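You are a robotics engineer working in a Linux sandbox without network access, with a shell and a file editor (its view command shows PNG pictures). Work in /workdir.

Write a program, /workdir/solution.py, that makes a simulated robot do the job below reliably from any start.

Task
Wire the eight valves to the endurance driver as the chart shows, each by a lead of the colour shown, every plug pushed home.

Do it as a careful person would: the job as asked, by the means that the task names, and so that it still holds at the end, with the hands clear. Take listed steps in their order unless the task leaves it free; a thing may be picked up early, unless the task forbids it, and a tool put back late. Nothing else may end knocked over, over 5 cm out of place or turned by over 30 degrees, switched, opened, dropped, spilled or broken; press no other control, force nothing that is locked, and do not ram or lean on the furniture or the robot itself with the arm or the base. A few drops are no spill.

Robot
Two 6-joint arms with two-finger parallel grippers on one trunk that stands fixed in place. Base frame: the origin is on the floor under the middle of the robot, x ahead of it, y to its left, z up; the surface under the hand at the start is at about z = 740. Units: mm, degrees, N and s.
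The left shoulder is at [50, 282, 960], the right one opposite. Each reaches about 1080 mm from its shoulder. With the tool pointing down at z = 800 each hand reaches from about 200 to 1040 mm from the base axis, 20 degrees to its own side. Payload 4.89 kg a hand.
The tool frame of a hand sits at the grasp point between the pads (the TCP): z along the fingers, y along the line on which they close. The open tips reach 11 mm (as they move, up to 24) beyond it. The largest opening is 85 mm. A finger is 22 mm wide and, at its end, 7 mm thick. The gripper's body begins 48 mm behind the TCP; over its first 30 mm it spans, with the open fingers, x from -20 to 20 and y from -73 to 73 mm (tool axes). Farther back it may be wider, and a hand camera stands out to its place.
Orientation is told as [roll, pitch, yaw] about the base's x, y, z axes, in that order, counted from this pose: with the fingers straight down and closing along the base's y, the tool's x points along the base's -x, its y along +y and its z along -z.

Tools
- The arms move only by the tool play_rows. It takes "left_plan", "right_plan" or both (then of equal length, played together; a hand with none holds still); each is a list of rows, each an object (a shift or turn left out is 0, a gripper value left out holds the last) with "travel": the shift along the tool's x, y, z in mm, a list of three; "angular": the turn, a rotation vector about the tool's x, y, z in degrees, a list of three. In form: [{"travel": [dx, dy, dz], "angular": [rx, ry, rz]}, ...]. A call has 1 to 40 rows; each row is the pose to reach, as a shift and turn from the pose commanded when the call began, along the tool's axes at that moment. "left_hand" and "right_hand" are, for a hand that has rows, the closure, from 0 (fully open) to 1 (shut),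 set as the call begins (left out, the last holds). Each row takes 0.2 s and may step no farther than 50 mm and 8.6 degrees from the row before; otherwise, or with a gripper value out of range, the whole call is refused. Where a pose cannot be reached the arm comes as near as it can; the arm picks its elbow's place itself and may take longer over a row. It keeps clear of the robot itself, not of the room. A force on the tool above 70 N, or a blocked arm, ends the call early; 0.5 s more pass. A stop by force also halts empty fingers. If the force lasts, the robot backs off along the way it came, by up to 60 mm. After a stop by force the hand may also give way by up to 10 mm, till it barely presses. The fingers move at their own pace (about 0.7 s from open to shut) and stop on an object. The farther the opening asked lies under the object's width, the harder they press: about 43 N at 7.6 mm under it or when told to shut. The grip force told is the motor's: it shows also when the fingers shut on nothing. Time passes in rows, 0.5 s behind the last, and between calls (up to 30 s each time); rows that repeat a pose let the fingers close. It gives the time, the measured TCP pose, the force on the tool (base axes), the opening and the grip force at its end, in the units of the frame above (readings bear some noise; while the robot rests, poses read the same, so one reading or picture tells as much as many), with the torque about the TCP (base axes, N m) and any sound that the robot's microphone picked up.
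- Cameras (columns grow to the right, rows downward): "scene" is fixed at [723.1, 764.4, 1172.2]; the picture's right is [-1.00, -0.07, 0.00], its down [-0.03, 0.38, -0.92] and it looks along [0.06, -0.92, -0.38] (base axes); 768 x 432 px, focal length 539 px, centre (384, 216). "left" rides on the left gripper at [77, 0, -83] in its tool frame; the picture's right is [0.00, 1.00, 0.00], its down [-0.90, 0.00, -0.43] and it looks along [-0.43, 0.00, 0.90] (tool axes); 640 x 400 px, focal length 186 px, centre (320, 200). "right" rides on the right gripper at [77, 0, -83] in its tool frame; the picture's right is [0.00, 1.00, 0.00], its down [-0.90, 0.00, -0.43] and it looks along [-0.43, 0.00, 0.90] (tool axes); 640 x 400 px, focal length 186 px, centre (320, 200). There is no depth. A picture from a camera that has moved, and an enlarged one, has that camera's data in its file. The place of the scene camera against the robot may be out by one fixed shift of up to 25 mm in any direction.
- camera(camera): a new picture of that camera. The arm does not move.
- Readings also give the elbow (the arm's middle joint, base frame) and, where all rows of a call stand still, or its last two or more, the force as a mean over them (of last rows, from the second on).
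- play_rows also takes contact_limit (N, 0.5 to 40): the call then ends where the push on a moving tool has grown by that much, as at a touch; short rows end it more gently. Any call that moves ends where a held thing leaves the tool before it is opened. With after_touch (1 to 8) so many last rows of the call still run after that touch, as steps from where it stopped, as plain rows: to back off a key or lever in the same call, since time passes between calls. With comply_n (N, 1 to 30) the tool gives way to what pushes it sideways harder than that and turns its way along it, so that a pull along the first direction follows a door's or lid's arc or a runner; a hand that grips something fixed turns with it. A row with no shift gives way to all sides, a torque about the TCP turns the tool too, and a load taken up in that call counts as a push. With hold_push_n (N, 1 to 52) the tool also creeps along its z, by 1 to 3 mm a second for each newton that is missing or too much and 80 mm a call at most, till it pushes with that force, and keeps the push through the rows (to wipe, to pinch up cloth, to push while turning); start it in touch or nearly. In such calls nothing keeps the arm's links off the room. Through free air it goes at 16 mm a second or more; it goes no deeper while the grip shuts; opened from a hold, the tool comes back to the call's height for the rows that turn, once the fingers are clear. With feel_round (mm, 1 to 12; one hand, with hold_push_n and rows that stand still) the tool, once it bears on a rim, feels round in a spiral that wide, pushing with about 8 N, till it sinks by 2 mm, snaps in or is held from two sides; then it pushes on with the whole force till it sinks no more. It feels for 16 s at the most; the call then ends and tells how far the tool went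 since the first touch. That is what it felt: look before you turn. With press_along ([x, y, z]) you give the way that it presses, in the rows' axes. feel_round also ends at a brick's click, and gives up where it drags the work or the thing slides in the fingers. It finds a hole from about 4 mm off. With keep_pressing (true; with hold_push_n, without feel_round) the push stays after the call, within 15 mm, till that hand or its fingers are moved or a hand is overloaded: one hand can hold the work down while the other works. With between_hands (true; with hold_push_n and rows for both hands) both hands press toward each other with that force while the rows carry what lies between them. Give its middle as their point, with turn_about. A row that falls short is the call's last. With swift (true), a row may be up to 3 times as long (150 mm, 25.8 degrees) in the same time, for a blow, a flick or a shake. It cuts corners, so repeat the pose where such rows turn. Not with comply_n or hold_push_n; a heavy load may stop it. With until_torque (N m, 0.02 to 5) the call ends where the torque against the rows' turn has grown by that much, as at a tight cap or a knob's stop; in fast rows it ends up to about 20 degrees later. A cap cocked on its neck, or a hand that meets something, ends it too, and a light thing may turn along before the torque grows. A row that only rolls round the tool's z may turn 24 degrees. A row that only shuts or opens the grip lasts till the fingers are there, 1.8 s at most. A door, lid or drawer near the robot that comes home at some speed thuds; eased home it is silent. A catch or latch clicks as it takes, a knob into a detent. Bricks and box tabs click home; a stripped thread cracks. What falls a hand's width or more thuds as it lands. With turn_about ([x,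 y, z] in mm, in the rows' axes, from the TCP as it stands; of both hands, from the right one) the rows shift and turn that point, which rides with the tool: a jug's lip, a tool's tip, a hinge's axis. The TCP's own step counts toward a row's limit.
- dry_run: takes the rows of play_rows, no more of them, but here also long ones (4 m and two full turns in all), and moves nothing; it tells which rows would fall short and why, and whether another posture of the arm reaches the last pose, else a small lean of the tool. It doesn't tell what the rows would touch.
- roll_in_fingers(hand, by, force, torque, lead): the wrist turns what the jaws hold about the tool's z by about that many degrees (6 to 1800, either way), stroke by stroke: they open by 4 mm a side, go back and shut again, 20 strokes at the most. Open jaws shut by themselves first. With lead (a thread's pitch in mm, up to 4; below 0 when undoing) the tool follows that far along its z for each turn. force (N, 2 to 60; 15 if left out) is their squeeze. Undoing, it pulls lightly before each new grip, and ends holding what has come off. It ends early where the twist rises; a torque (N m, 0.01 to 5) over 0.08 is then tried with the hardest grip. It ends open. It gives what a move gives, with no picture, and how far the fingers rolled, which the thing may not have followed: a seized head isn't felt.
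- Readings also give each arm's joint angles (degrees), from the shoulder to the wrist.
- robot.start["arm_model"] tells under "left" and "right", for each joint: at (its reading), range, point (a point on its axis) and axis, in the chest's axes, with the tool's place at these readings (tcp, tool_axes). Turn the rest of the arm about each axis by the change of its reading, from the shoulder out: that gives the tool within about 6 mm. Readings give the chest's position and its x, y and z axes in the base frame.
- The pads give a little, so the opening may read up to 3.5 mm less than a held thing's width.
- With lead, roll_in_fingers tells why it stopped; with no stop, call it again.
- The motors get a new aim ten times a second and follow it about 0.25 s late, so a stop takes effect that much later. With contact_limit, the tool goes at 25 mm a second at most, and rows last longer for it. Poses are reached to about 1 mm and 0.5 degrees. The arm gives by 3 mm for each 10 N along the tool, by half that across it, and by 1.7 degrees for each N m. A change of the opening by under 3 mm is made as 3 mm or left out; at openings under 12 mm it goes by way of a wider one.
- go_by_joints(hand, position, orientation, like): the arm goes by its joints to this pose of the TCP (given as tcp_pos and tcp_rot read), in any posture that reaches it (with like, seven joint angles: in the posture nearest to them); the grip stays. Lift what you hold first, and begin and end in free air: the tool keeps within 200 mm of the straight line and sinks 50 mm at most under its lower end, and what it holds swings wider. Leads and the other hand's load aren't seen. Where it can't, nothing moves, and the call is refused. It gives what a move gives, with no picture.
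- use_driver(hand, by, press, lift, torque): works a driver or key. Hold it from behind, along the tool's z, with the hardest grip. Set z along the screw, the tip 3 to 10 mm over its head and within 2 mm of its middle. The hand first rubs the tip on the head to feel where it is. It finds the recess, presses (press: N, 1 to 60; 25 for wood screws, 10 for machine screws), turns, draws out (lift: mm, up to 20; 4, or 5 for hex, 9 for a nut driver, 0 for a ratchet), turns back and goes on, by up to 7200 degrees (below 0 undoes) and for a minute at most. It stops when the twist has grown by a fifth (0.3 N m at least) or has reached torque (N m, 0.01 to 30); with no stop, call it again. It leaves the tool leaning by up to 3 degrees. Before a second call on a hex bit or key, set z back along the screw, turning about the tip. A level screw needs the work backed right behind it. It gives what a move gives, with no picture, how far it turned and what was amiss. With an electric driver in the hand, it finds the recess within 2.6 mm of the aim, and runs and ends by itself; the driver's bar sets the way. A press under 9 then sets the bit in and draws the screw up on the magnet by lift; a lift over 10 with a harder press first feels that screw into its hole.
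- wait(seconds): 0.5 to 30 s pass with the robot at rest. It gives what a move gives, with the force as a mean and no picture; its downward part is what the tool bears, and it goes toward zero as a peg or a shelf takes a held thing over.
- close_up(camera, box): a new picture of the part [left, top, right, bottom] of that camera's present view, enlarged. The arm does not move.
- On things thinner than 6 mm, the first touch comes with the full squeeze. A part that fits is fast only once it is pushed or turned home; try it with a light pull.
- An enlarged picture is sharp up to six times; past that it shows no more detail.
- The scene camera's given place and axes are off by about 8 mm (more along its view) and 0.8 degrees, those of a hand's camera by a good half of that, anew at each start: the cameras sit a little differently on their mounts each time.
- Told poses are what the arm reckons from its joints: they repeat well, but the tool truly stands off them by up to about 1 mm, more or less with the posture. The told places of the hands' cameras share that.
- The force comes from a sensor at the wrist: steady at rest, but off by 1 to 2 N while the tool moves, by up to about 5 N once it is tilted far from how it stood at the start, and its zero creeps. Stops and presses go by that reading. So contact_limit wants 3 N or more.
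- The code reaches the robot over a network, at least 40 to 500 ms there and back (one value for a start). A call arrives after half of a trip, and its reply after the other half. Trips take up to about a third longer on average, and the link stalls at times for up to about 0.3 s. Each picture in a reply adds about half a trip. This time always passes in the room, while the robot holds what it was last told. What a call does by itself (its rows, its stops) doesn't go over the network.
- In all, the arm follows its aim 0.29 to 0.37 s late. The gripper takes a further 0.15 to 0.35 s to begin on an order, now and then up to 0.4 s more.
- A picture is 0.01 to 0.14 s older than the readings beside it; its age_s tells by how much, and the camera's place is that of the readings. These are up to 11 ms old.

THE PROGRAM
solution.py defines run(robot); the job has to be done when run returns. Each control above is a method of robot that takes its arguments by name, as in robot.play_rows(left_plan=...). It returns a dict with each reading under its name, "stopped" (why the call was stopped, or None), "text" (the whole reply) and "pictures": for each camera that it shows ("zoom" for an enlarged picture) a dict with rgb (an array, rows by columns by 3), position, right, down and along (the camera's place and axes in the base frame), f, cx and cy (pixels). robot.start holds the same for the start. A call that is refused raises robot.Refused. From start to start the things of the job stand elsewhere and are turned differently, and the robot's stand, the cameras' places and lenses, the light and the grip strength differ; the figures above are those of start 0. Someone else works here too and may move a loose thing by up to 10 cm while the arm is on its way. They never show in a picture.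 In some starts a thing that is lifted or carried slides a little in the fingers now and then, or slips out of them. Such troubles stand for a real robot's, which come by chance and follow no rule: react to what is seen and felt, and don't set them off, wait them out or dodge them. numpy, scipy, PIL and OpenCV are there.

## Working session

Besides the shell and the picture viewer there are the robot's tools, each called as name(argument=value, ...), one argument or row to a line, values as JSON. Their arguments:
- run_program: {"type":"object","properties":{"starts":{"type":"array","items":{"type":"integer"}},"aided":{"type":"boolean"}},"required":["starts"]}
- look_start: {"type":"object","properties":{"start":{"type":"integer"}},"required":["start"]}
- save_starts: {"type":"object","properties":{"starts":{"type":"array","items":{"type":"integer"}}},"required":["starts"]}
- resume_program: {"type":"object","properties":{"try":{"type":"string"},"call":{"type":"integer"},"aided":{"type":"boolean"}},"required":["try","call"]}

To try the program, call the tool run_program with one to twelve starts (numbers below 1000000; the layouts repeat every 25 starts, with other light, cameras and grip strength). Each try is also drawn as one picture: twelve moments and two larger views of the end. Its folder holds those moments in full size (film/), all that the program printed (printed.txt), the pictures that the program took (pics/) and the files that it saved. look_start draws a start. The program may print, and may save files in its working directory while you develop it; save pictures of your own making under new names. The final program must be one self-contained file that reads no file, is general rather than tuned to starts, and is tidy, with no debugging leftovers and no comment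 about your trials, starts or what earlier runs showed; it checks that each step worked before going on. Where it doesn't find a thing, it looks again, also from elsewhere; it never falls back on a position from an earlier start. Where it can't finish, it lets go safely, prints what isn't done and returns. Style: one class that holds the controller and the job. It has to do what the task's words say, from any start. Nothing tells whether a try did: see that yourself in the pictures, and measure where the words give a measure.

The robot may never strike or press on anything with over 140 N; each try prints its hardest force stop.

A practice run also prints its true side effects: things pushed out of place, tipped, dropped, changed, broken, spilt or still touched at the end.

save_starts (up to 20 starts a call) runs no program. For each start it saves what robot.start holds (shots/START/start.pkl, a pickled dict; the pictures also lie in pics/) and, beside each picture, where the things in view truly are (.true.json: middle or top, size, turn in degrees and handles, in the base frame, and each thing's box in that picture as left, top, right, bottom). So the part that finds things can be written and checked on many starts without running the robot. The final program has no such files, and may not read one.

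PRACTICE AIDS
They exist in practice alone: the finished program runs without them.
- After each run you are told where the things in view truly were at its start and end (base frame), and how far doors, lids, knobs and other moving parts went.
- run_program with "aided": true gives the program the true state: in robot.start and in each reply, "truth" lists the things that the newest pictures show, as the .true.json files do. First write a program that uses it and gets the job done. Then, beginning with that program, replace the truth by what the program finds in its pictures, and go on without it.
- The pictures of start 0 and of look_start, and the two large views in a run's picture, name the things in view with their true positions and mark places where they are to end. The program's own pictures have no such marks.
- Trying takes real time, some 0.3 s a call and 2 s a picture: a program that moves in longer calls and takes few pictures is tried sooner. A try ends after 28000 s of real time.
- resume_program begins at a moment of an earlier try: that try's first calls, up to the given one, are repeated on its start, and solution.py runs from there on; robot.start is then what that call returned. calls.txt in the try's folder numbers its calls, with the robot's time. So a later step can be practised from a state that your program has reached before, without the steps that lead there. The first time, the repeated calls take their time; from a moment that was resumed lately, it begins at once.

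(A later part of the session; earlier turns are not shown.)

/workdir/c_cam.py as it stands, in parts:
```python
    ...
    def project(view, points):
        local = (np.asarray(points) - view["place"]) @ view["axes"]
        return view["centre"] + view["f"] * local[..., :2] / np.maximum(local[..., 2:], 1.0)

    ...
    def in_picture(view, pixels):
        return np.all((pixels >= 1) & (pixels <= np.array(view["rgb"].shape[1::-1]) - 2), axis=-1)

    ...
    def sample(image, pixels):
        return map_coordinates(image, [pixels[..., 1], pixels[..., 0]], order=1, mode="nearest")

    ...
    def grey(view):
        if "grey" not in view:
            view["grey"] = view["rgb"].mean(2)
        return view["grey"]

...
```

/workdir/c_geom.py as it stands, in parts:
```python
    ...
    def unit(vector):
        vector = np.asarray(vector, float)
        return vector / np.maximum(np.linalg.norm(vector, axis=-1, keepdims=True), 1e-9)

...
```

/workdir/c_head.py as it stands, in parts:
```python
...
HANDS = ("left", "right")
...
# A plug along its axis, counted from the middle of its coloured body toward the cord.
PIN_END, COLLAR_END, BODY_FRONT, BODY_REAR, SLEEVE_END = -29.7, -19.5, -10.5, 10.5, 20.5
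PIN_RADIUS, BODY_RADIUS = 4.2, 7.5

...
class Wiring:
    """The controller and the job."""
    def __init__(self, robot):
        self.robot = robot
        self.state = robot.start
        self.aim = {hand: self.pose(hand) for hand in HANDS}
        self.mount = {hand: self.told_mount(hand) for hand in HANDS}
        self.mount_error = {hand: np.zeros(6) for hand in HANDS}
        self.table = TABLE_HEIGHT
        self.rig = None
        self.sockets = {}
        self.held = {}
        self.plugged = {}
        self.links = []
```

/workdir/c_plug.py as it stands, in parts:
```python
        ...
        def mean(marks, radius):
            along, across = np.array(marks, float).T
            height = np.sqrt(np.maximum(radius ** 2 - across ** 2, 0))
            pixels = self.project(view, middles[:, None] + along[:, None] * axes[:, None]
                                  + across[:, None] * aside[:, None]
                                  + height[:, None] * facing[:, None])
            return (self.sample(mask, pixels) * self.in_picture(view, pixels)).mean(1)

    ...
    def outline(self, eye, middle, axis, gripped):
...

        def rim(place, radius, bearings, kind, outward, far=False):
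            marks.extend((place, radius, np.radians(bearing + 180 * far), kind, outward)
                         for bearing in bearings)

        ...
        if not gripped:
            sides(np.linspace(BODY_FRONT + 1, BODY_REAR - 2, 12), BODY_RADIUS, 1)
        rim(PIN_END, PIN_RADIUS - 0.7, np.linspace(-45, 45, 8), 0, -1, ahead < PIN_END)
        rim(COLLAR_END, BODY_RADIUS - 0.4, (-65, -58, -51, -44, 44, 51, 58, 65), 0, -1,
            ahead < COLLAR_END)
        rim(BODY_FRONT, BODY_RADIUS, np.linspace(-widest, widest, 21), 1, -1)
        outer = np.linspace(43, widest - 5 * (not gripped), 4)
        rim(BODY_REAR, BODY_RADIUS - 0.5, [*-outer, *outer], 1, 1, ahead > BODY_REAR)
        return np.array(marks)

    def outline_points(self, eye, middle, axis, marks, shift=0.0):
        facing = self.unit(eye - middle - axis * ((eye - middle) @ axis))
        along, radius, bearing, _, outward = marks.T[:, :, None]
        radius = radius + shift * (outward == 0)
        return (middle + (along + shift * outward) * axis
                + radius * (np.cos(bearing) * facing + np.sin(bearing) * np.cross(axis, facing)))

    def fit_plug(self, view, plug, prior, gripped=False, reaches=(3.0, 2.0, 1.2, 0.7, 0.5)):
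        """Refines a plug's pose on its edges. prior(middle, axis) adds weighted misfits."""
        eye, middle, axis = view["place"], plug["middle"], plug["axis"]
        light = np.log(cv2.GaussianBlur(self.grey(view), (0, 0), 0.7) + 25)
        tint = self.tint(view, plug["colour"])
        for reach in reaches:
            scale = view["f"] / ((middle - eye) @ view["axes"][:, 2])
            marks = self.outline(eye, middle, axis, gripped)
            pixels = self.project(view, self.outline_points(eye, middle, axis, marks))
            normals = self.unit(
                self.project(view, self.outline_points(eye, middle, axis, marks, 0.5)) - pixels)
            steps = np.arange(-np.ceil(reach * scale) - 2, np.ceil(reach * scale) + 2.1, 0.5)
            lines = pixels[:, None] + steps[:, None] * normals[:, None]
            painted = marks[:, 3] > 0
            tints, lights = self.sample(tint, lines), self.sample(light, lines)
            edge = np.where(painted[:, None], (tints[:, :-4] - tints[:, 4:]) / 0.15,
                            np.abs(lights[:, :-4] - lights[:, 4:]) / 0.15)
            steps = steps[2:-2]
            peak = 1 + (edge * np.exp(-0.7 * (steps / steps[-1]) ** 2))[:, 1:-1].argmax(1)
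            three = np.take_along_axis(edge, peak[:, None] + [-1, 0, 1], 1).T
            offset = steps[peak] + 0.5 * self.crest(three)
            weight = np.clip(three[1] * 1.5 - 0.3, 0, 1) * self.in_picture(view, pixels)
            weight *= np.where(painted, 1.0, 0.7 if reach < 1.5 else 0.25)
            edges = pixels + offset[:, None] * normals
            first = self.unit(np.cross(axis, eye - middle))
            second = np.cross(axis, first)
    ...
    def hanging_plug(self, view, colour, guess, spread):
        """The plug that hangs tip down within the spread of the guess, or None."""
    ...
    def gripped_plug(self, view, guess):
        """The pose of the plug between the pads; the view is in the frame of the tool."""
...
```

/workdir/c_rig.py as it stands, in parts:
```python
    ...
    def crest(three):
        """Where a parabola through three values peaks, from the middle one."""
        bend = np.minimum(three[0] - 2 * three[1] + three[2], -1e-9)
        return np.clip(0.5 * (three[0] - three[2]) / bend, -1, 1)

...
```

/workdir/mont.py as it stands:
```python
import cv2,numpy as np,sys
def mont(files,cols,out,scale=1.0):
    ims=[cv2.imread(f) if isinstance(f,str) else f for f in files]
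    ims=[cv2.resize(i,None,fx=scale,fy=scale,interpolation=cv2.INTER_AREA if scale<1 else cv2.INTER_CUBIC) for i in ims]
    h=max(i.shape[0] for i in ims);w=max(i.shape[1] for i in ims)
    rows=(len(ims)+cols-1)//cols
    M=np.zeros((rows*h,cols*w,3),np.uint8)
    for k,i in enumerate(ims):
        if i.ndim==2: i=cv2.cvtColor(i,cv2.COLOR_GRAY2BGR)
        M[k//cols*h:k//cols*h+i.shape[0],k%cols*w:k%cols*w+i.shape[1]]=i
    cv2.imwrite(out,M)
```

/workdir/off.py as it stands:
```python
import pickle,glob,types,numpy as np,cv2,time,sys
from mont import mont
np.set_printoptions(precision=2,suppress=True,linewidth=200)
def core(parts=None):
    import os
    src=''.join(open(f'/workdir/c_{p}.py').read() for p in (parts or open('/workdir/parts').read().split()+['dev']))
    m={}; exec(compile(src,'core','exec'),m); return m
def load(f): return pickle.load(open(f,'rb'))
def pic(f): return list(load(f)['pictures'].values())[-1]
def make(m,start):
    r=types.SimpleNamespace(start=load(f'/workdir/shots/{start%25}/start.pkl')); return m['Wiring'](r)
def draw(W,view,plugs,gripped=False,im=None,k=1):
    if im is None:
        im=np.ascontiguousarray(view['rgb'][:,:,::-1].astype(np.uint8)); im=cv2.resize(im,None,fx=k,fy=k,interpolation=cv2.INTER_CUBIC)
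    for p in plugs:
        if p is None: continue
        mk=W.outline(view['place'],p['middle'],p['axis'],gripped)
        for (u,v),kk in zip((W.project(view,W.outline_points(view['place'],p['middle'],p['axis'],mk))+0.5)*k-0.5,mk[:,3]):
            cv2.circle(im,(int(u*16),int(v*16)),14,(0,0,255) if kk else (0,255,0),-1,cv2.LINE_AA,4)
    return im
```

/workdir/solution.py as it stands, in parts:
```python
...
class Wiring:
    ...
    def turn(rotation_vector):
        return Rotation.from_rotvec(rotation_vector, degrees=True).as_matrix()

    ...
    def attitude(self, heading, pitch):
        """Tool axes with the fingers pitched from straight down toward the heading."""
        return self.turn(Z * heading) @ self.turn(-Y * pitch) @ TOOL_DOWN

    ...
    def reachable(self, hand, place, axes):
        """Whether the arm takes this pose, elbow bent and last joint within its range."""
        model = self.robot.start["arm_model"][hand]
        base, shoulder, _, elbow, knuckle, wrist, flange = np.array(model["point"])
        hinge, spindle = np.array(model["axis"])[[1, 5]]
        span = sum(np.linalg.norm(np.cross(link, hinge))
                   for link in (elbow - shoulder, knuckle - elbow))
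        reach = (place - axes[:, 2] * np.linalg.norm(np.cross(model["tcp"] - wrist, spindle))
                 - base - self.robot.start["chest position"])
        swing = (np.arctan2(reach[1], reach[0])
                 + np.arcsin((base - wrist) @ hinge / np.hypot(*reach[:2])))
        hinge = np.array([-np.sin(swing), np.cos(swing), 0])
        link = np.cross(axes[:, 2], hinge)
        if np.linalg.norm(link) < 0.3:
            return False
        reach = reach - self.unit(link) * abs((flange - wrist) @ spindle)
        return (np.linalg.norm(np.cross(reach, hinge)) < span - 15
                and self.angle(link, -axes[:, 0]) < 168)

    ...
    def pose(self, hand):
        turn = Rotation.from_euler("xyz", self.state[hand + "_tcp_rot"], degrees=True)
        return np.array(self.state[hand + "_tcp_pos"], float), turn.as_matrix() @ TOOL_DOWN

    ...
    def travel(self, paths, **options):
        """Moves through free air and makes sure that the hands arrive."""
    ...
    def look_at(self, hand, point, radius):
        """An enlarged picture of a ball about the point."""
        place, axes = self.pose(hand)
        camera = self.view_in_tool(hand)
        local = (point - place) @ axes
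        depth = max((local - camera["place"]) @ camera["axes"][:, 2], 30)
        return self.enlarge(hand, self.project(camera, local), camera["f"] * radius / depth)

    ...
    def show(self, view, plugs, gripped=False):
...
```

View /workdir/v/a.png

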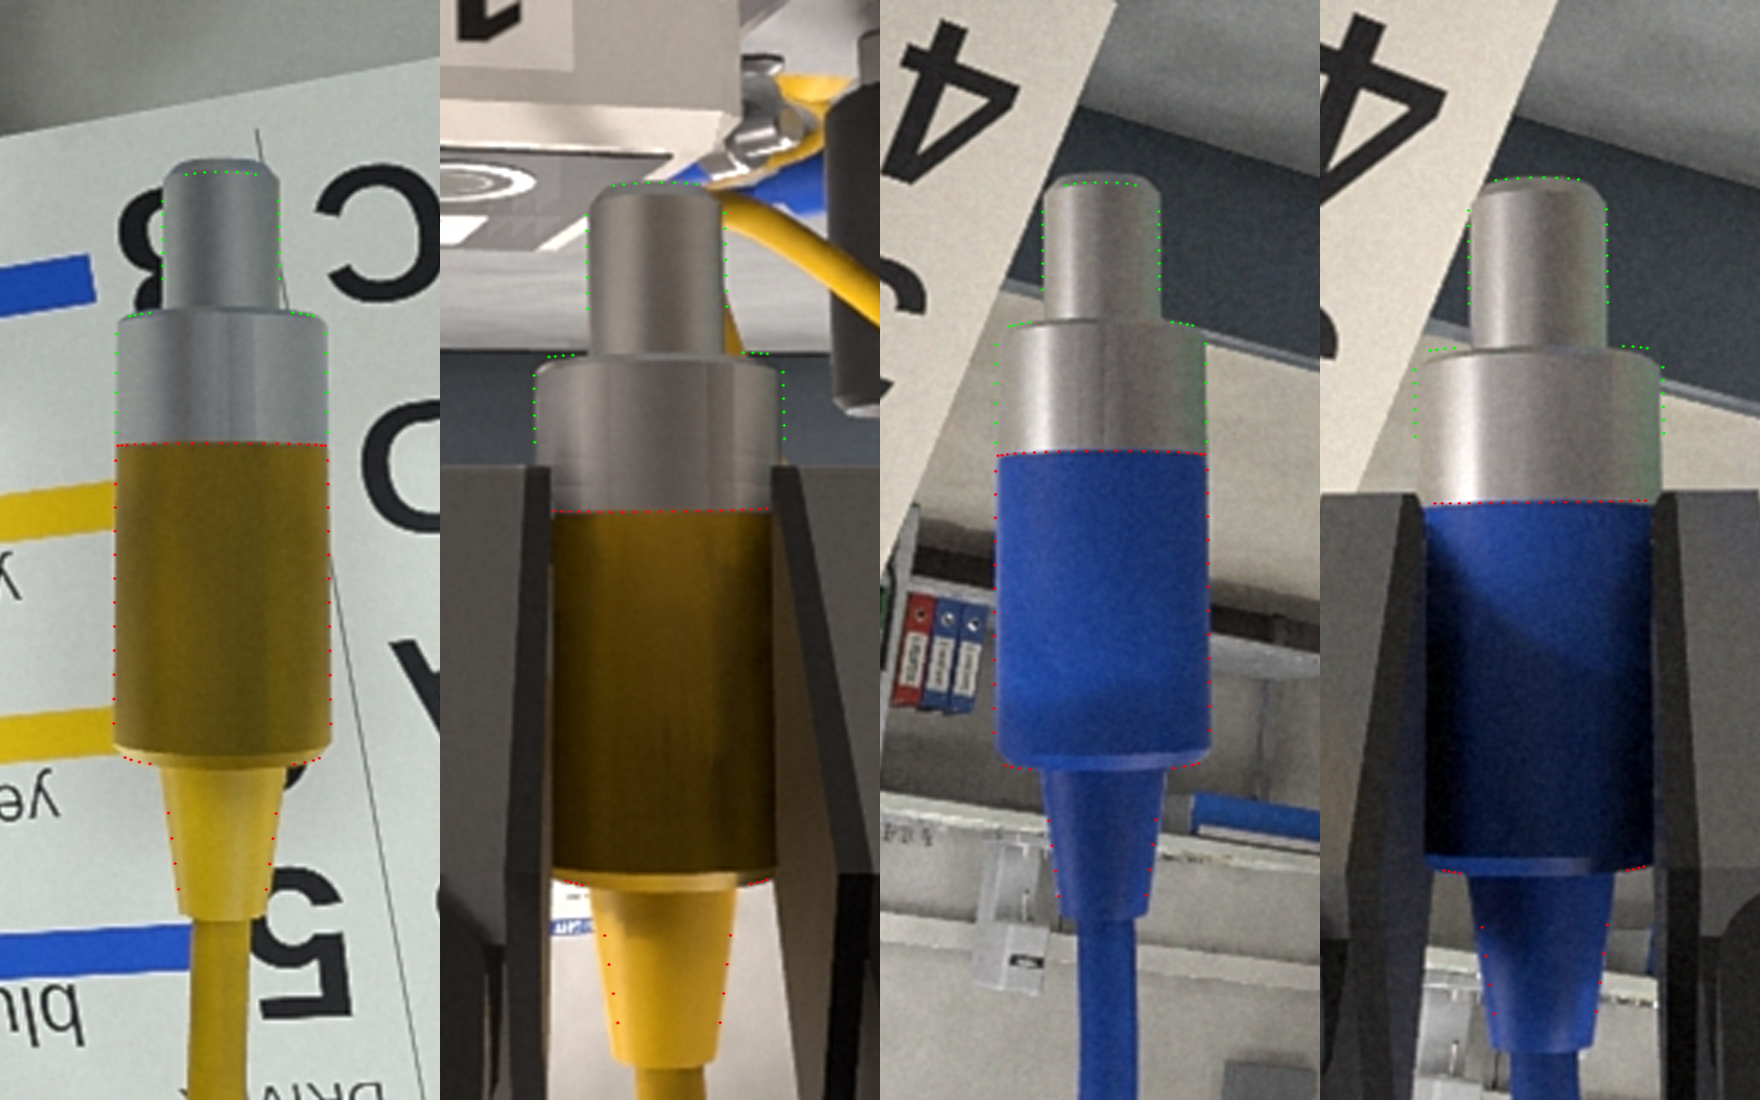

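```bash
cd /workdir; sed -n 44,66p runs/008_start4/calls.txt | cut -c1-110; cat > c_exp.py <<'E'


def run(robot):
    import pickle
    np.set_printoptions(precision=2, suppress=True, linewidth=200)
    print(list(robot.start.keys()), list(robot.start.get("pictures", {})))
    try:
        first = pickle.load(open("/workdir/shots/4/start.pkl", "rb")); print("read ok")
    except Exception as e:
        print(e)
E
for p in $(cat parts) dev exp; do cat c_$p.py; done > solution.py
```

```text
44 70.8 s close_up
45 73.3 s play_rows
46 73.7 s close_up
47 76.0 s play_rows
48 76.3 s close_up
49 78.2 s play_rows
50 80.4 s play_rows
51 80.7 s camera
52 81.2 s close_up
53 84.7 s play_rows
54 90.3 s play_rows
55 90.6 s camera
56 91.1 s close_up
57 94.4 s play_rows
58 94.7 s close_up
59 96.3 s play_rows
60 97.7 s play_rows
61 99.1 s play_rows
62 100.3 s play_rows
63 101.6 s play_rows
64 103.0 s play_rows
65 104.6 s play_rows
66 105.0 s close_up
```

resume_program(
  try="008_start4",
  call=47,
)

```text
start 4: the program ran to its end; ended at 76 s after 0 calls; force stops 0; side effects: wr yellow1 b is still touched; picture: runs/009_start4/film.png
truly, at the start (base frame, mm): yellow test lead middle [965.0, 302.0, 743.0]; yellow plug middle [867.0, 348.0, 747.0], turned -102.0 degrees; yellow plug middle [857.0, 301.0, 747.0], turned -102.0 degrees; blue test lead middle [1003.0, 184.0, 743.0]; blue plug middle [921.0, 254.0, 747.0], turned -118.0 degrees; blue plug middle [899.0, 211.0, 747.0], turned -118.0 degrees; blue test lead middle [973.0, 77.0, 743.0]; blue plug middle [865.0, 76.0, 747.0], turned -77.0 degrees; blue plug middle [876.0, 29.0, 747.0], turned -77.0 degrees; yellow test lead middle [917.0, 198.0, 744.0]; yellow plug middle [812.0, 205.0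, 747.0], turned -79.0 degrees; yellow plug middle [821.0, 158.0, 747.0], turned -80.0 degrees; blue test lead middle [966.0, -160.0, 745.0]; blue plug middle [874.0, -104.0, 747.0], turned -107.0 degrees; blue plug middle [858.0, -150.0, 747.0], turned -105.0 degrees; yellow test lead middle [900.0, -109.0, 743.0]
truly, at the end (base frame, mm): yellow test lead middle [835.0, -4.0, 1194.0]; yellow plug middle [842.0, 12.0, 1008.0], turned 84.0 degrees; yellow plug middle [808.0, -26.0, 1294.0], turned 61.0 degrees; blue test lead middle [1003.0, 184.0, 743.0]; blue plug middle [921.0, 254.0, 747.0], turned -118.0 degrees; blue plug middle [899.0, 211.0, 747.0], turned -118.0 degrees; blue test lead middle [973.0, 77.0, 743.0]; blue plug middle [865.0, 76.0, 747.0], turned -77.0 degrees; blue plug middle [876.0, 29.0, 747.0], turned -77.0 degrees; yellow test lead middle [917.0, 198.0, 744.0]; yellow plug middle [812.0, 205.0, 747.0], turned -79.0 degrees; yellow plug middle [821.0, 158.0, 747.0], turned -80.0 degrees; blue test lead middle [966.0, -160.0, 745.0]; blue plug middle [874.0, -104.0, 747.0], turned -107.0 degrees; blue plug middle [858.0, -150.0, 747.0], turned -105.0 degrees; yellow test lead middle [900.0, -109.0, 743.0]
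['stopped', 'text', 'clock', 'left_tcp_pos', 'left_tcp_rot', 'left_force', 'left_mean force', 'left_moment', 'left_width', 'left_finger_force', 'left_joint angles', 'left_elbow', 'right_tcp_pos', 'right_tcp_rot', 'right_force', 'right_mean force', 'right_moment', 'right_width', 'right_finger_force', 'right_joint angles', 'right_elbow', "left joints allow a turn about the tool's z of", 'chest position', 'chest axes', 'pictures', 'arm_model'] []
read ok
```

```bash
cd /workdir; sed -i 's/self\.robot\.start/self.start/g' c_*.py; sed -i 's/        self.state = robot.start/        self.start = self.state = robot.start/' c_head.py; cat > c_exp.py <<'E'


def run(robot):
    import pickle, types
    np.set_printoptions(precision=2, suppress=True, linewidth=200)
    W = Wiring(types.SimpleNamespace(start=pickle.load(open("/workdir/shots/4/start.pkl", "rb"))))
    W.robot, W.state = robot, robot.start
    W.aim = {h: W.pose(h) for h in HANDS}
    W.mount_error["left"] = np.array([-0.68, 0.3, 1.92, -0.08, -0.13, 0])
    P = np.array([843.5, 10.1, 1012.8]); h = "left"
    robot.wait(seconds=8)
    ahead = W.turn(Z * -25) @ X
    for d, up in ((25, 0), (140, 0), (25, 0), (40, 50), (40, -50), (80, 0), (25, 0)):
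        W.travel({h: [(P - d * ahead + Z * (up + 8), W.attitude(-25, 55))]}, rest=2)
        for k, s in enumerate((-12, 7) if d < 100 else (-4,)):
            v = W.look_at(h, P + s * np.array([.26, -.15, .95]), 15)
            W.show(v, [])
E
for p in $(cat parts) dev exp; do cat c_$p.py; done > solution.py
```

```text
(no output)
```

resume_program(
  try="008_start4",
  call=47,
)

```text
start 4: the program ran to its end; ended at 107 s after 21 calls; force stops 0; side effects: wr yellow1 b is still touched; picture: runs/010_start4/film.png
truly, at the start (base frame, mm): yellow test lead middle [965.0, 302.0, 743.0]; yellow plug middle [867.0, 348.0, 747.0], turned -102.0 degrees; yellow plug middle [857.0, 301.0, 747.0], turned -102.0 degrees; blue test lead middle [1003.0, 184.0, 743.0]; blue plug middle [921.0, 254.0, 747.0], turned -118.0 degrees; blue plug middle [899.0, 211.0, 747.0], turned -118.0 degrees; blue test lead middle [973.0, 77.0, 743.0]; blue plug middle [865.0, 76.0, 747.0], turned -77.0 degrees; blue plug middle [876.0, 29.0, 747.0], turned -77.0 degrees; yellow test lead middle [917.0, 198.0, 744.0]; yellow plug middle [812.0, 205.0, 747.0], turned -79.0 degrees; yellow plug middle [821.0, 158.0, 747.0], turned -80.0 degrees; blue test lead middle [966.0, -160.0, 745.0]; blue plug middle [874.0, -104.0, 747.0], turned -107.0 degrees; blue plug middle [858.0, -150.0, 747.0], turned -105.0 degrees; yellow test lead middle [900.0, -109.0, 743.0]
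truly, at the end (base frame, mm): yellow test lead middle [834.0, -4.0, 1194.0]; yellow plug middle [842.0, 12.0, 1008.0], turned 84.0 degrees; yellow plug middle [808.0, -26.0, 1294.0], turned 62.0 degrees; blue test lead middle [1003.0, 184.0, 743.0]; blue plug middle [921.0, 254.0, 747.0], turned -118.0 degrees; blue plug middle [899.0, 211.0, 747.0], turned -118.0 degrees; blue test lead middle [973.0, 77.0, 743.0]; blue plug middle [865.0, 76.0, 747.0], turned -77.0 degrees; blue plug middle [876.0, 29.0, 747.0], turned -77.0 degrees; yellow test lead middle [917.0, 198.0, 744.0]; yellow plug middle [812.0, 205.0, 747.0], turned -79.0 degrees; yellow plug middle [821.0, 158.0, 747.0], turned -80.0 degrees; blue test lead middle [966.0, -160.0, 745.0]; blue plug middle [874.0, -104.0, 747.0], turned -107.0 degrees; blue plug middle [858.0, -150.0, 747.0], turned -105.0 degrees; yellow test lead middle [900.0, -109.0, 743.0]
  shown 1
  shown 2
  shown 3
  shown 4
  shown 5
  shown 6
  shown 7
  shown 8
  shown 9
  shown 10
  shown 11
  shown 12
  shown 13
```

```bash
cd /workdir; python - <<'E'
from mont import mont
import glob
mont(sorted(glob.glob('runs/010_start4/s0*.jpg'))[:9],3,'v/a.png',1)
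E
```

```text
(no output)
```

View /workdir/v/a.png

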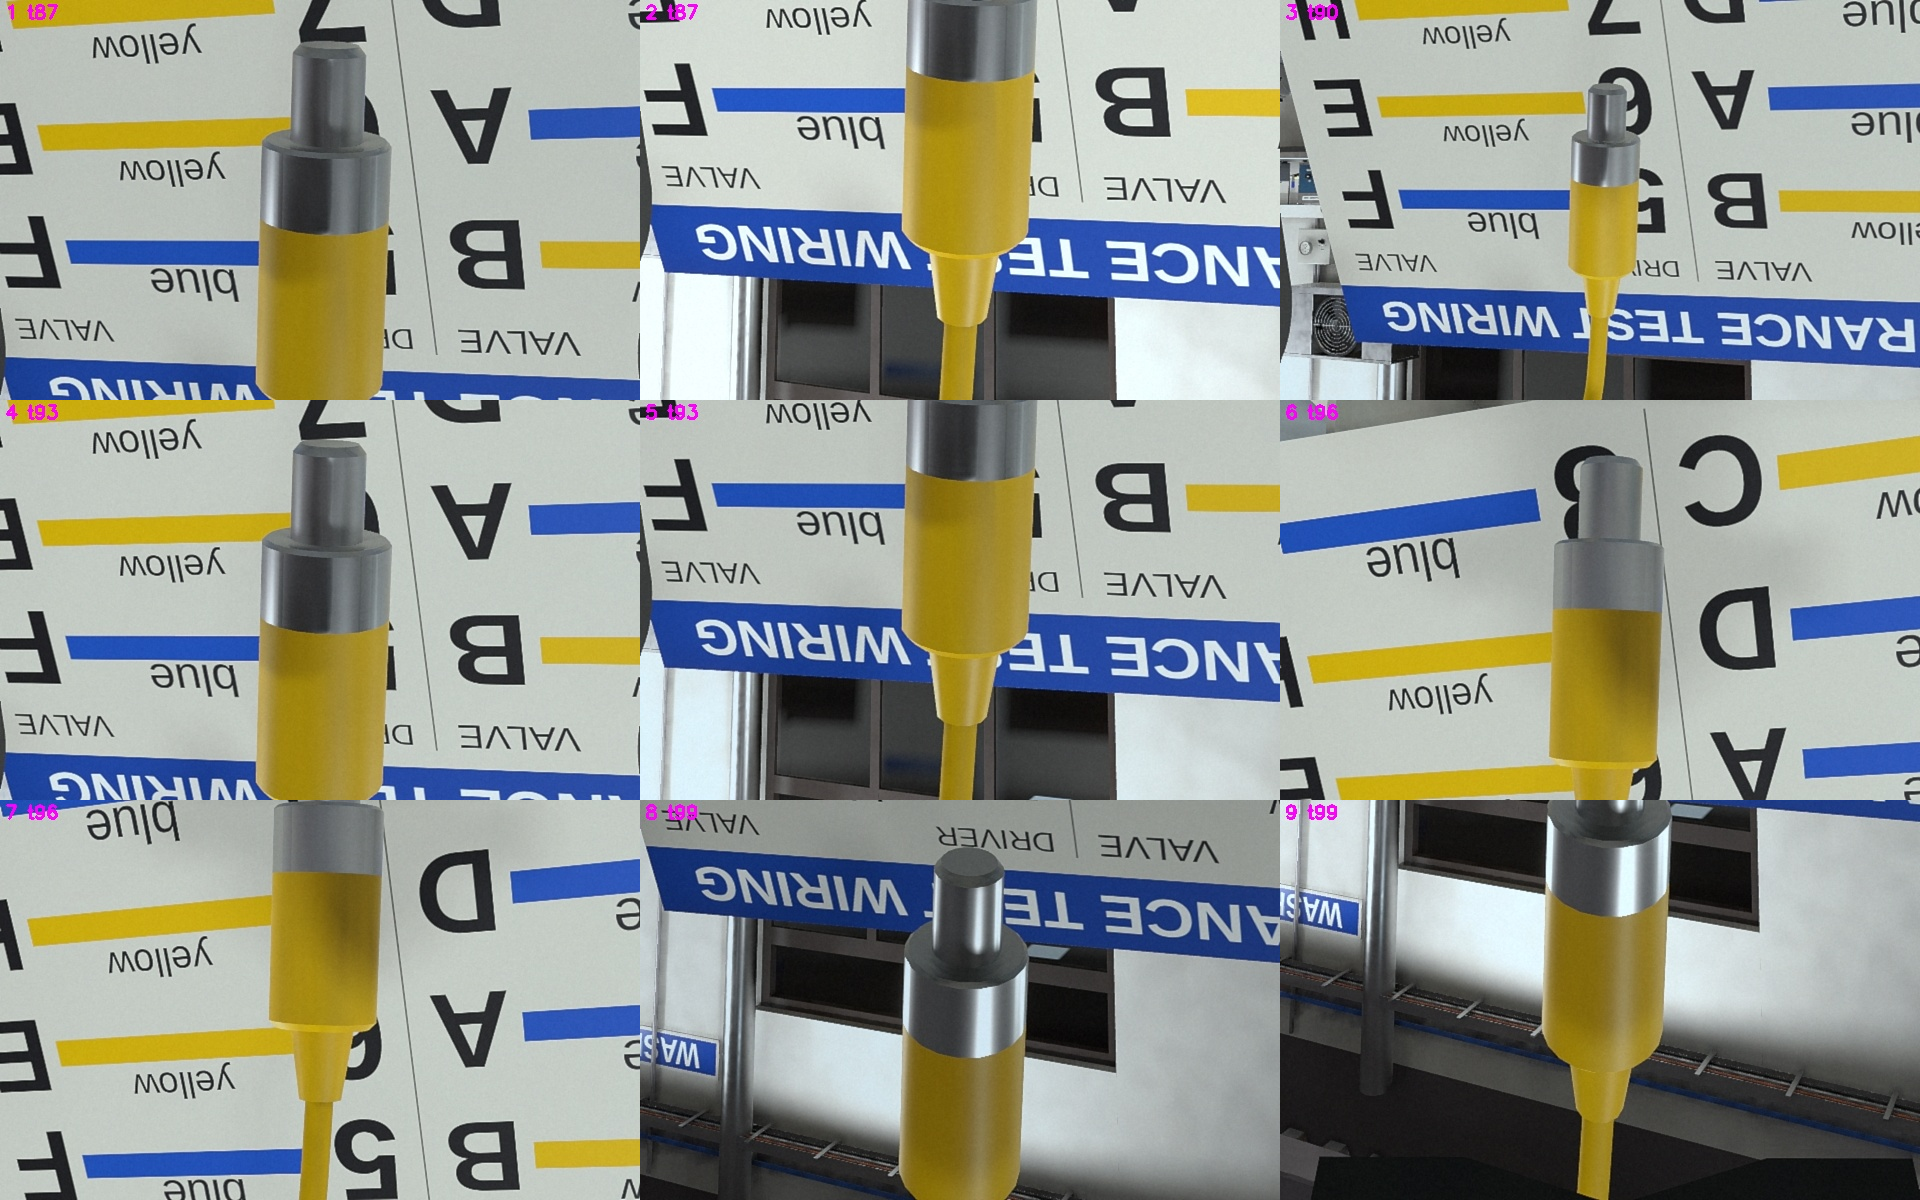

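```bash
cd /workdir; cat > t10.py <<'E'
from off import *
from scipy.optimize import least_squares
m=core(); W=make(m,4)
vs=[]
for k in range(1,14):
    v,_=load(f'runs/010_start4/s{k:03d}.pkl'); v['rgb']=v['rgb'].astype(np.float32); vs.append(v)
names='tip rt rp cf rc R rear rr s0 s1 end'.split()
q0=np.array([-30.5,3.4,4.15,-19.5,7.0,7.45,10.5,6.6,4.2,3.0,20.5])
def marks(q,eye,mid,ax):
    tip,rt,rp,cf,rc,R,rear,rr,s0,s1,end=q
    ah=(eye-mid)@ax; d=np.linalg.norm(np.cross(eye-mid,ax)); M=[]
    def sides(ss,rs,k):
        for s,r in zip(ss,np.broadcast_to(rs,len(ss))):
            for w in(-1,1): M.append((s,r,w*np.arccos(r/d),k,0))
    def rim(s,r,bs,k,o,far=False): M.extend((s,r,np.radians(b+180*far),k,o) for b in bs)
    sides(np.linspace(-28.5,-23,6),rp,0); sides(np.linspace(-18,-11.5,6),R,1); sides(np.linspace(-9,8,14),R,2)
    ss=np.linspace(14.5,19.5,5); sides(ss,s0+(s1-s0)*(ss-10.5)/10,3)
    rim(tip,rt,np.linspace(-55,55,10),4,-1,ah<-30.5)
    rim(cf,rc,(-65,-58,-51,-44,44,51,58,65),5,-1,ah<-19.5)
    rim(-10.5,R,np.linspace(-75,75,21),6,-1)
    rim(rear,rr,(-65,-58,-51,-44,44,51,58,65),7,1,ah>10.5)
    rim(end,s1,(-58,-52,52,58),8,1,ah>20.5)
    return np.array(M)
mid=np.array([843.5,10.1,1012.8]); ax=W.unit([.26,-.15,.95]); q=q0.copy(); off=np.zeros((13,3)); e=np.zeros(3)
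def viewof(k,off): 
    v=vs[k]; return dict(v,centre=v['centre']+off[k,:2])
for it,reach in enumerate((8,5,3,2,1.5,1.5)):
    obs=[]
    for k in range(13):
        v=viewof(k,off); mk=marks(q,v['place'],mid,ax)
        px=W.project(v,W.outline_points(v['place'],mid,ax,mk)); n=W.unit(W.project(v,W.outline_points(v['place'],mid,ax,mk,.3))-px)
        st=np.arange(-reach-1,reach+1.01,.25); L=px[:,None]+st[:,None]*n[:,None]
        im=cv2.GaussianBlur(v['rgb'],(0,0),.6)
        pr=np.stack([W.sample(im[...,c],L) for c in range(3)],-1)
        g=np.linalg.norm(pr[:,8:]-pr[:,:-8],axis=-1); s2=st[4:-4]
        pk=1+g[:,1:-1].argmax(1); th=np.take_along_axis(g,pk[:,None]+[-1,0,1],1).T
        o=s2[pk]+.25*W.crest(th); w=(th[1]>25)*W.in_picture(v,px)*1.0
        obs.append((px+o[:,None]*n,n,w))
    def un(x): return mid+x[:3],W.unit(ax+[x[3]/20,x[4]/20,0]),q+x[5:16],off+np.c_[x[16:].reshape(13,2),np.zeros(13)]
    def f(x,detail=False):
        mi,a,qq,of=un(x); r=[]
        for k,(ed,n,w) in enumerate(obs):
            v=viewof(k,of); mk=marks(qq,v['place'],mi,a)
            rr=w*np.sum((W.project(v,W.outline_points(v['place'],mi,a,mk))-ed)*n,1); r.append(rr)
            if detail: print(k,np.array([np.median(rr[(mk[:,3]==j)&(w>0)]) if ((mk[:,3]==j)&(w>0)).any() else 9 for j in range(9)]),of[k,:2])
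        return np.concatenate(r+[of[:,:2].ravel()/1.0,(qq-q0)*(3 if it>1 else 30)*.1])
    s=least_squares(f,np.zeros(42),loss='soft_l1',f_scale=.3)
    if it==5: f(s.x,True)
    mid,ax,q,off=un(s.x); print(mid,ax,dict(zip(names,q.round(2).tolist())))
E
python t10.py
```

```text
[ 842.35   10.42 1013.48] [ 0.25 -0.15  0.96] {'tip': -30.76, 'rt': 3.64, 'rp': 4.22, 'cf': -19.53, 'rc': 8.56, 'R': 7.48, 'rear': 10.36, 'rr': 6.68, 's0': 4.65, 's1': 3.2, 'end': 20.29}
[ 842.2    10.5  1013.49] [ 0.24 -0.15  0.96] {'tip': -30.73, 'rt': 3.46, 'rp': 4.22, 'cf': -19.05, 'rc': 8.83, 'R': 7.48, 'rear': 10.45, 'rr': 6.55, 's0': 4.57, 's1': 3.0, 'end': 20.26}
[ 842.03   10.57 1013.51] [ 0.24 -0.14  0.96] {'tip': -30.8, 'rt': 2.96, 'rp': 4.21, 'cf': -19.04, 'rc': 8.85, 'R': 7.47, 'rear': 10.46, 'rr': 6.47, 's0': 4.52, 's1': 3.0, 'end': 20.26}
[ 841.94   10.61 1013.5 ] [ 0.24 -0.14  0.96] {'tip': -30.75, 'rt': 3.32, 'rp': 4.2, 'cf': -19.02, 'rc': 8.8, 'R': 7.46, 'rear': 10.43, 'rr': 6.6, 's0': 4.49, 's1': 2.97, 'end': 20.28}
[ 842.01   10.58 1013.49] [ 0.24 -0.14  0.96] {'tip': -30.73, 'rt': 3.3, 'rp': 4.2, 'cf': -19.05, 'rc': 8.64, 'R': 7.47, 'rear': 10.41, 'rr': 6.61, 's0': 4.47, 's1': 3.0, 'end': 20.31}
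0 [-0.01 -0.09 -0.05  9.   -0.05  0.06  0.01  0.03  9.  ] [0.72 0.28]
1 [ 9.   -0.05 -0.04  0.02  9.    9.    0.04  0.54 -0.07] [0.78 0.7 ]
2 [-0.11 -0.06  0.04  0.06  0.26  0.3   0.07  1.34 -0.18] [-0.22  0.61]
3 [-0.15 -0.09 -0.09  9.   -0.24 -0.1   0.07  0.04  9.  ] [-0.86  0.53]
4 [ 9.   -0.09 -0.02 -0.08  9.    9.    0.04  0.06  0.1 ] [-1.14  0.18]
5 [ 0.15  0.06  0.28  0.78 -0.02 -1.28 -0.03 -0.16  9.  ] [-0.15 -0.39]
6 [ 9.    0.01  0.26  0.68  9.   -1.19 -0.01 -0.12 -0.12] [-0.17 -0.74]
7 [ 0.75 -0.15  0.03  9.    0.12 -0.14 -0.35 -1.17  9.  ] [ 0.28 -0.96]
8 [ 9.   -0.2  -0.04 -0.28  9.    9.   -0.13 -1.28  1.33] [ 0.01 -0.66]
9 [-0.09 -0.08  0.06 -0.13  0.12  0.98 -0.24 -0.42 -0.44] [-1.07  0.75]
10 [-0.09 -0.02  0.02 -0.13  9.    1.18 -0.12 -0.16 -0.21] [-1.07  0.56]
11 [-0.02  0.    0.01  9.   -0.15  0.29 -0.01 -0.06  9.  ] [ 1.54 -0.2 ]
12 [ 9.    0.01 -0.   -0.16  9.    9.    0.18  0.59  0.22] [ 1.55 -0.23]
[ 841.99   10.59 1013.49] [ 0.24 -0.14  0.96] {'tip': -30.75, 'rt': 3.13, 'rp': 4.2, 'cf': -19.06, 'rc': 8.66, 'R': 7.47, 'rear': 10.41, 'rr': 6.59, 's0': 4.47, 's1': 3.0, 'end': 20.3}
```

```bash
cd /workdir; python - <<'E'
s=open('t10.py').read()
s=s.replace("M.extend((s,r,np.radians(b+180*far),k,o) for b in bs)","M.extend((s,r,np.arcsin(min(1,b/r))+np.pi*far,k,o) for b in bs)")
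s=s.replace("np.linspace(-55,55,10)","np.linspace(-2.4,2.4,10)").replace("rim(cf,rc,(-65,-58,-51,-44,44,51,58,65)","rim(cf,rc,(-6.1,-5.7,-5.3,-4.9,4.9,5.3,5.7,6.1)")
s=s.replace("np.linspace(-75,75,21)","np.linspace(-6.8,6.8,21)").replace("rim(rear,rr,(-65,-58,-51,-44,44,51,58,65)","rim(rear,rr,(-5.9,-5.6,-5.3,-5,5,5.3,5.6,5.9)").replace("(-58,-52,52,58)","(-2.55,-2.4,2.4,2.55)")
s=s.replace("q0=np.array([-30.5,3.4,4.15,-19.5,7.0,7.45,10.5,6.6,4.2,3.0,20.5])","q0=np.array([-30.7,3.4,4.2,-19.7,7.0,7.47,10.4,6.6,4.5,3.0,20.3])")
s=s.replace("mid=np.array([843.5,10.1,1012.8]); ax=W.unit([.26,-.15,.95])","mid=np.array([842,10.6,1013.5]); ax=W.unit([.24,-.14,.96])").replace("(8,5,3,2,1.5,1.5)","(3,2,2,1.5,1.5,1.5)")
open('t10.py','w').write(s)
E
python t10.py
```

```text
[ 842.13   10.53 1013.45] [ 0.24 -0.15  0.96] {'tip': -30.71, 'rt': 3.4, 'rp': 4.21, 'cf': -19.64, 'rc': 7.0, 'R': 7.48, 'rear': 10.38, 'rr': 6.8, 's0': 4.5, 's1': 3.0, 'end': 20.41}
[ 842.26   10.47 1013.43] [ 0.25 -0.15  0.96] {'tip': -30.74, 'rt': 3.23, 'rp': 4.21, 'cf': -19.63, 'rc': 7.02, 'R': 7.48, 'rear': 10.41, 'rr': 6.82, 's0': 4.5, 's1': 3.02, 'end': 20.45}
[ 842.31   10.45 1013.43] [ 0.25 -0.15  0.96] {'tip': -30.75, 'rt': 3.2, 'rp': 4.21, 'cf': -19.63, 'rc': 7.02, 'R': 7.49, 'rear': 10.42, 'rr': 6.83, 's0': 4.52, 's1': 3.03, 'end': 20.47}
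[ 842.29   10.46 1013.43] [ 0.25 -0.15  0.96] {'tip': -30.74, 'rt': 3.2, 'rp': 4.21, 'cf': -19.63, 'rc': 7.03, 'R': 7.48, 'rear': 10.41, 'rr': 6.82, 's0': 4.52, 's1': 3.03, 'end': 20.46}
[ 842.26   10.47 1013.44] [ 0.25 -0.15  0.96] {'tip': -30.74, 'rt': 3.2, 'rp': 4.21, 'cf': -19.63, 'rc': 7.03, 'R': 7.48, 'rear': 10.4, 'rr': 6.8, 's0': 4.52, 's1': 3.03, 'end': 20.44}
0 [-0.02 -0.06 -0.05  9.    0.15 -0.08 -0.04  0.27  9.  ] [0.66 0.15]
1 [ 9.   -0.02 -0.05  0.15  9.    9.    0.16  0.79 -0.28] [0.73 0.66]
2 [-0.09  0.02  0.06  0.21  0.22  0.1   0.17  1.48 -0.16] [-0.27  0.52]
3 [-0.15 -0.07 -0.03  9.   -0.42  0.06  0.04  0.26  9.  ] [-0.92  0.4 ]
4 [ 9.   -0.07 -0.02 -0.1   9.    9.    0.18  0.59 -0.1 ] [-1.18  0.15]
5 [ 0.16  0.1   0.28  0.95 -0.08 -0.03 -0.2  -0.36  9.  ] [-0.2  -0.84]
6 [ 9.    0.02  0.29  0.73  9.    0.17 -0.05 -0.26  0.27] [-0.17 -1.22]
7 [ 0.83 -0.29  0.04  9.   -0.11  0.04 -0.04 -1.04  9.  ] [ 0.3  -0.51]
8 [ 9.   -0.22 -0.05 -0.51  9.    9.   -0.05 -0.67  0.58] [-0.  -0.1]
9 [-0.05 -0.03  0.06 -0.02  0.12 -0.16 -0.15 -0.92 -0.46] [-1.09  0.67]
10 [-0.03 -0.    0.04 -0.03  9.    0.1  -0.   -0.43 -0.16] [-1.09  0.48]
11 [-0.06  0.08 -0.02  9.    0.02 -0.02 -0.01  0.72  9.  ] [ 1.51 -0.36]
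12 [ 9.    0.1   0.02 -0.06  9.    9.    0.11  0.61  0.03] [ 1.49 -0.26]
[ 842.26   10.47 1013.44] [ 0.25 -0.15  0.96] {'tip': -30.74, 'rt': 3.2, 'rp': 4.21, 'cf': -19.63, 'rc': 7.03, 'R': 7.48, 'rear': 10.4, 'rr': 6.79, 's0': 4.51, 's1': 3.03, 'end': 20.44}
```

```bash
cd /workdir; python - <<'E'
s=open('c_head.py').read()
s=s.replace("PIN_END, COLLAR_END, BODY_FRONT, BODY_REAR, SLEEVE_END = -29.7, -19.5, -10.5, 10.5, 20.5","PIN_END, COLLAR_END, BODY_FRONT, BODY_REAR, SLEEVE_END = -30.7, -19.6, -10.5, 10.4, 20.4").replace("4.2, 7.5","4.2, 7.48")
open('c_head.py','w').write(s)
s=open('c_plug.py').read()
a=s.index("        def rim(place"); b=s.index("        return np.array(marks)")
s=s[:a]+'''        def rim(place, radius, offsets, kind, outward):
            far = (ahead - place) * outward > 0 and place != BODY_FRONT
            marks.extend((place, radius, way * np.arcsin(offset / radius) + np.pi * far, kind,
                          outward) for offset in offsets for way in (-1, 1))

        sides(np.linspace(PIN_END + 1.5, COLLAR_END - 3, 7), PIN_RADIUS, 0)
        sides(np.linspace(COLLAR_END + 1, BODY_FRONT - (3 if gripped else 1), 7), BODY_RADIUS, 0)
        sides(np.linspace(BODY_REAR + 4, SLEEVE_END - 1, 4), np.linspace(3.9, 3.15, 4), 1)
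        if not gripped:
            sides(np.linspace(BODY_FRONT + 1, BODY_REAR - 2, 12), BODY_RADIUS, 1)
        rim(PIN_END, 3.3, np.linspace(0.3, 2.4, 4), 0, -1)
        rim(COLLAR_END, 7.0, np.linspace(4.9, 6.1, 4), 0, -1)
        rim(BODY_FRONT, BODY_RADIUS, np.linspace(0.3, 6.1 if gripped else 7.0, 10), 1, -1)
        rim(BODY_REAR, 6.8, np.linspace(5.0, 5.9, 3), 1, 1)
'''+s[b:]
s=s.replace('''        light = np.log(cv2.GaussianBlur(self.grey(view), (0, 0), 0.7) + 25)
''','''        channels = cv2.split(cv2.GaussianBlur(view["rgb"], (0, 0), 0.7))
''')
s=s.replace('''            tints, lights = self.sample(tint, lines), self.sample(light, lines)
            edge = np.where(painted[:, None], (tints[:, :-4] - tints[:, 4:]) / 0.15,
                            np.abs(lights[:, :-4] - lights[:, 4:]) / 0.15)
''','''            colours = np.array([self.sample(channel, lines) for channel in channels])
            edge = (np.linalg.norm(colours[..., :-4] - colours[..., 4:], axis=0)
                    / (8 + 0.2 * colours.mean((0, 2))[:, None]))
            if reach > 1:
                tints = self.sample(tint, lines[painted])
                edge[painted] = (tints[:, :-4] - tints[:, 4:]) / 0.15
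''')
open('c_plug.py','w').write(s)
E
cat > t11.py <<'E'
from off import *
m=core(); W=make(m,4)
def L(f):
    v,pl=load(f'runs/{f}.pkl'); v['rgb']=v['rgb'].astype(np.float32); return v,pl
for fs in (['008_start4/s008','008_start4/s009','008_start4/s010'],['008_start0/s008','008_start0/s009','008_start0/s010']):
    for f in fs:
        v,pl=L(f); p=W.hanging_plug(v,pl[0]['colour'],pl[0]['middle']+[3,2,1],15); print(f,p['middle'],p['axis'],round(p['fit'],2))
for k in (1,3,4,6,8,10,12):
    v,_=L(f'010_start4/s{k:03d}'); p=W.hanging_plug(v,'yellow',np.array([845,12,1012.]),15); print(k,p['middle'],p['axis'],round(p['fit'],2))
for fs in (['008_start4/s007','008_start4/s015','008_start4/s011','008_start4/s012','008_start0/s007','008_start0/s012','008_start0/s011'],):
    for f in fs:
        v,pl=L(f); t=time.time(); p=W.gripped_plug(v,dict(pl[0],middle=np.array([1,0,15.]))); print(f,'tip',p['middle']-30.7*p['axis'],'old',pl[0]['middle']-30.7*pl[0]['axis'],p['axis'],round(p['fit'],2),round(time.time()-t,2))
E
python t11.py
```

```text
008_start4/s008 [ 845.37    8.4  1013.13] [ 0.26 -0.15  0.95] 0.94
008_start4/s009 [ 843.53    9.96 1012.86] [ 0.26 -0.15  0.95] 0.95
008_start4/s010 [ 843.13   10.29 1012.94] [ 0.26 -0.15  0.95] 0.92
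008_start0/s008 [ 830.93    0.88 1014.27] [0.07 0.18 0.98] 0.79
008_start0/s009 [ 828.82   -0.98 1014.15] [0.08 0.18 0.98] 0.92
008_start0/s010 [ 828.14   -1.07 1014.35] [0.08 0.18 0.98] 0.89
1 [ 842.23   10.57 1013.44] [ 0.25 -0.15  0.96] 0.86
3 [ 843.19   10.   1013.4 ] [ 0.27 -0.15  0.95] 0.96
4 [ 842.05   10.46 1013.47] [ 0.25 -0.15  0.96] 0.85
6 [ 842.18   10.49 1013.33] [ 0.25 -0.15  0.96] 0.92
8 [ 842.18   10.54 1013.42] [ 0.24 -0.14  0.96] 0.82
10 [ 841.82   10.48 1013.62] [ 0.24 -0.14  0.96] 0.93
12 [ 842.17   10.72 1013.39] [ 0.25 -0.15  0.96] 0.84
008_start4/s007 tip [23.04 -0.75 35.05] old [23.37 -0.8  34.95] [-0.81  0.01 -0.58] 0.99 0.16
008_start4/s015 tip [24.75 -0.52 33.19] old [24.94 -0.6  33.21] [-0.85  0.   -0.53] 0.83 0.3
008_start4/s011 tip [26.9  -0.13 32.64] old [27.25 -0.13 32.36] [-0.81 -0.   -0.59] 0.96 0.18
008_start4/s012 tip [28.11 -0.18 31.3 ] old [27.15 -0.25 32.68] [-0.83 -0.   -0.55] 0.95 0.22
008_start0/s007 tip [36.41 -0.48 20.42] old [38.54 -0.24 17.44] [-0.84  0.01 -0.55] 0.92 0.23
008_start0/s012 tip [36.39 -0.35 20.47] old [38.67 -0.25 17.69] [-0.84  0.   -0.54] 0.91 0.23
008_start0/s011 tip [25.8  -0.89 33.67] old [28.11 -0.84 31.14] [-0.81  0.   -0.59] 0.85 0.17
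```

```bash
cd /workdir; cat > t9.py <<'E'
from off import *
m=core(); W=make(m,4)
ims=[]
for f,g in (('008_start4/s007',1),('008_start4/s015',1),('008_start4/s011',1),('008_start4/s012',1)):
    v,pl=load(f'runs/{f}.pkl'); v['rgb']=v['rgb'].astype(np.float32)
    pl=[W.gripped_plug(v,dict(pl[0],middle=np.array([1,0,15.])))]
    im=draw(W,v,pl,g,k=3)
    c=W.project(v,pl[0]['middle']-4*pl[0]['axis'])*3
    ims.append(im[100:1100,int(c[0])-220:int(c[0])+220])
mont(ims,4,'v/a.png')
E
python t9.py
```

```text
(no output)
```

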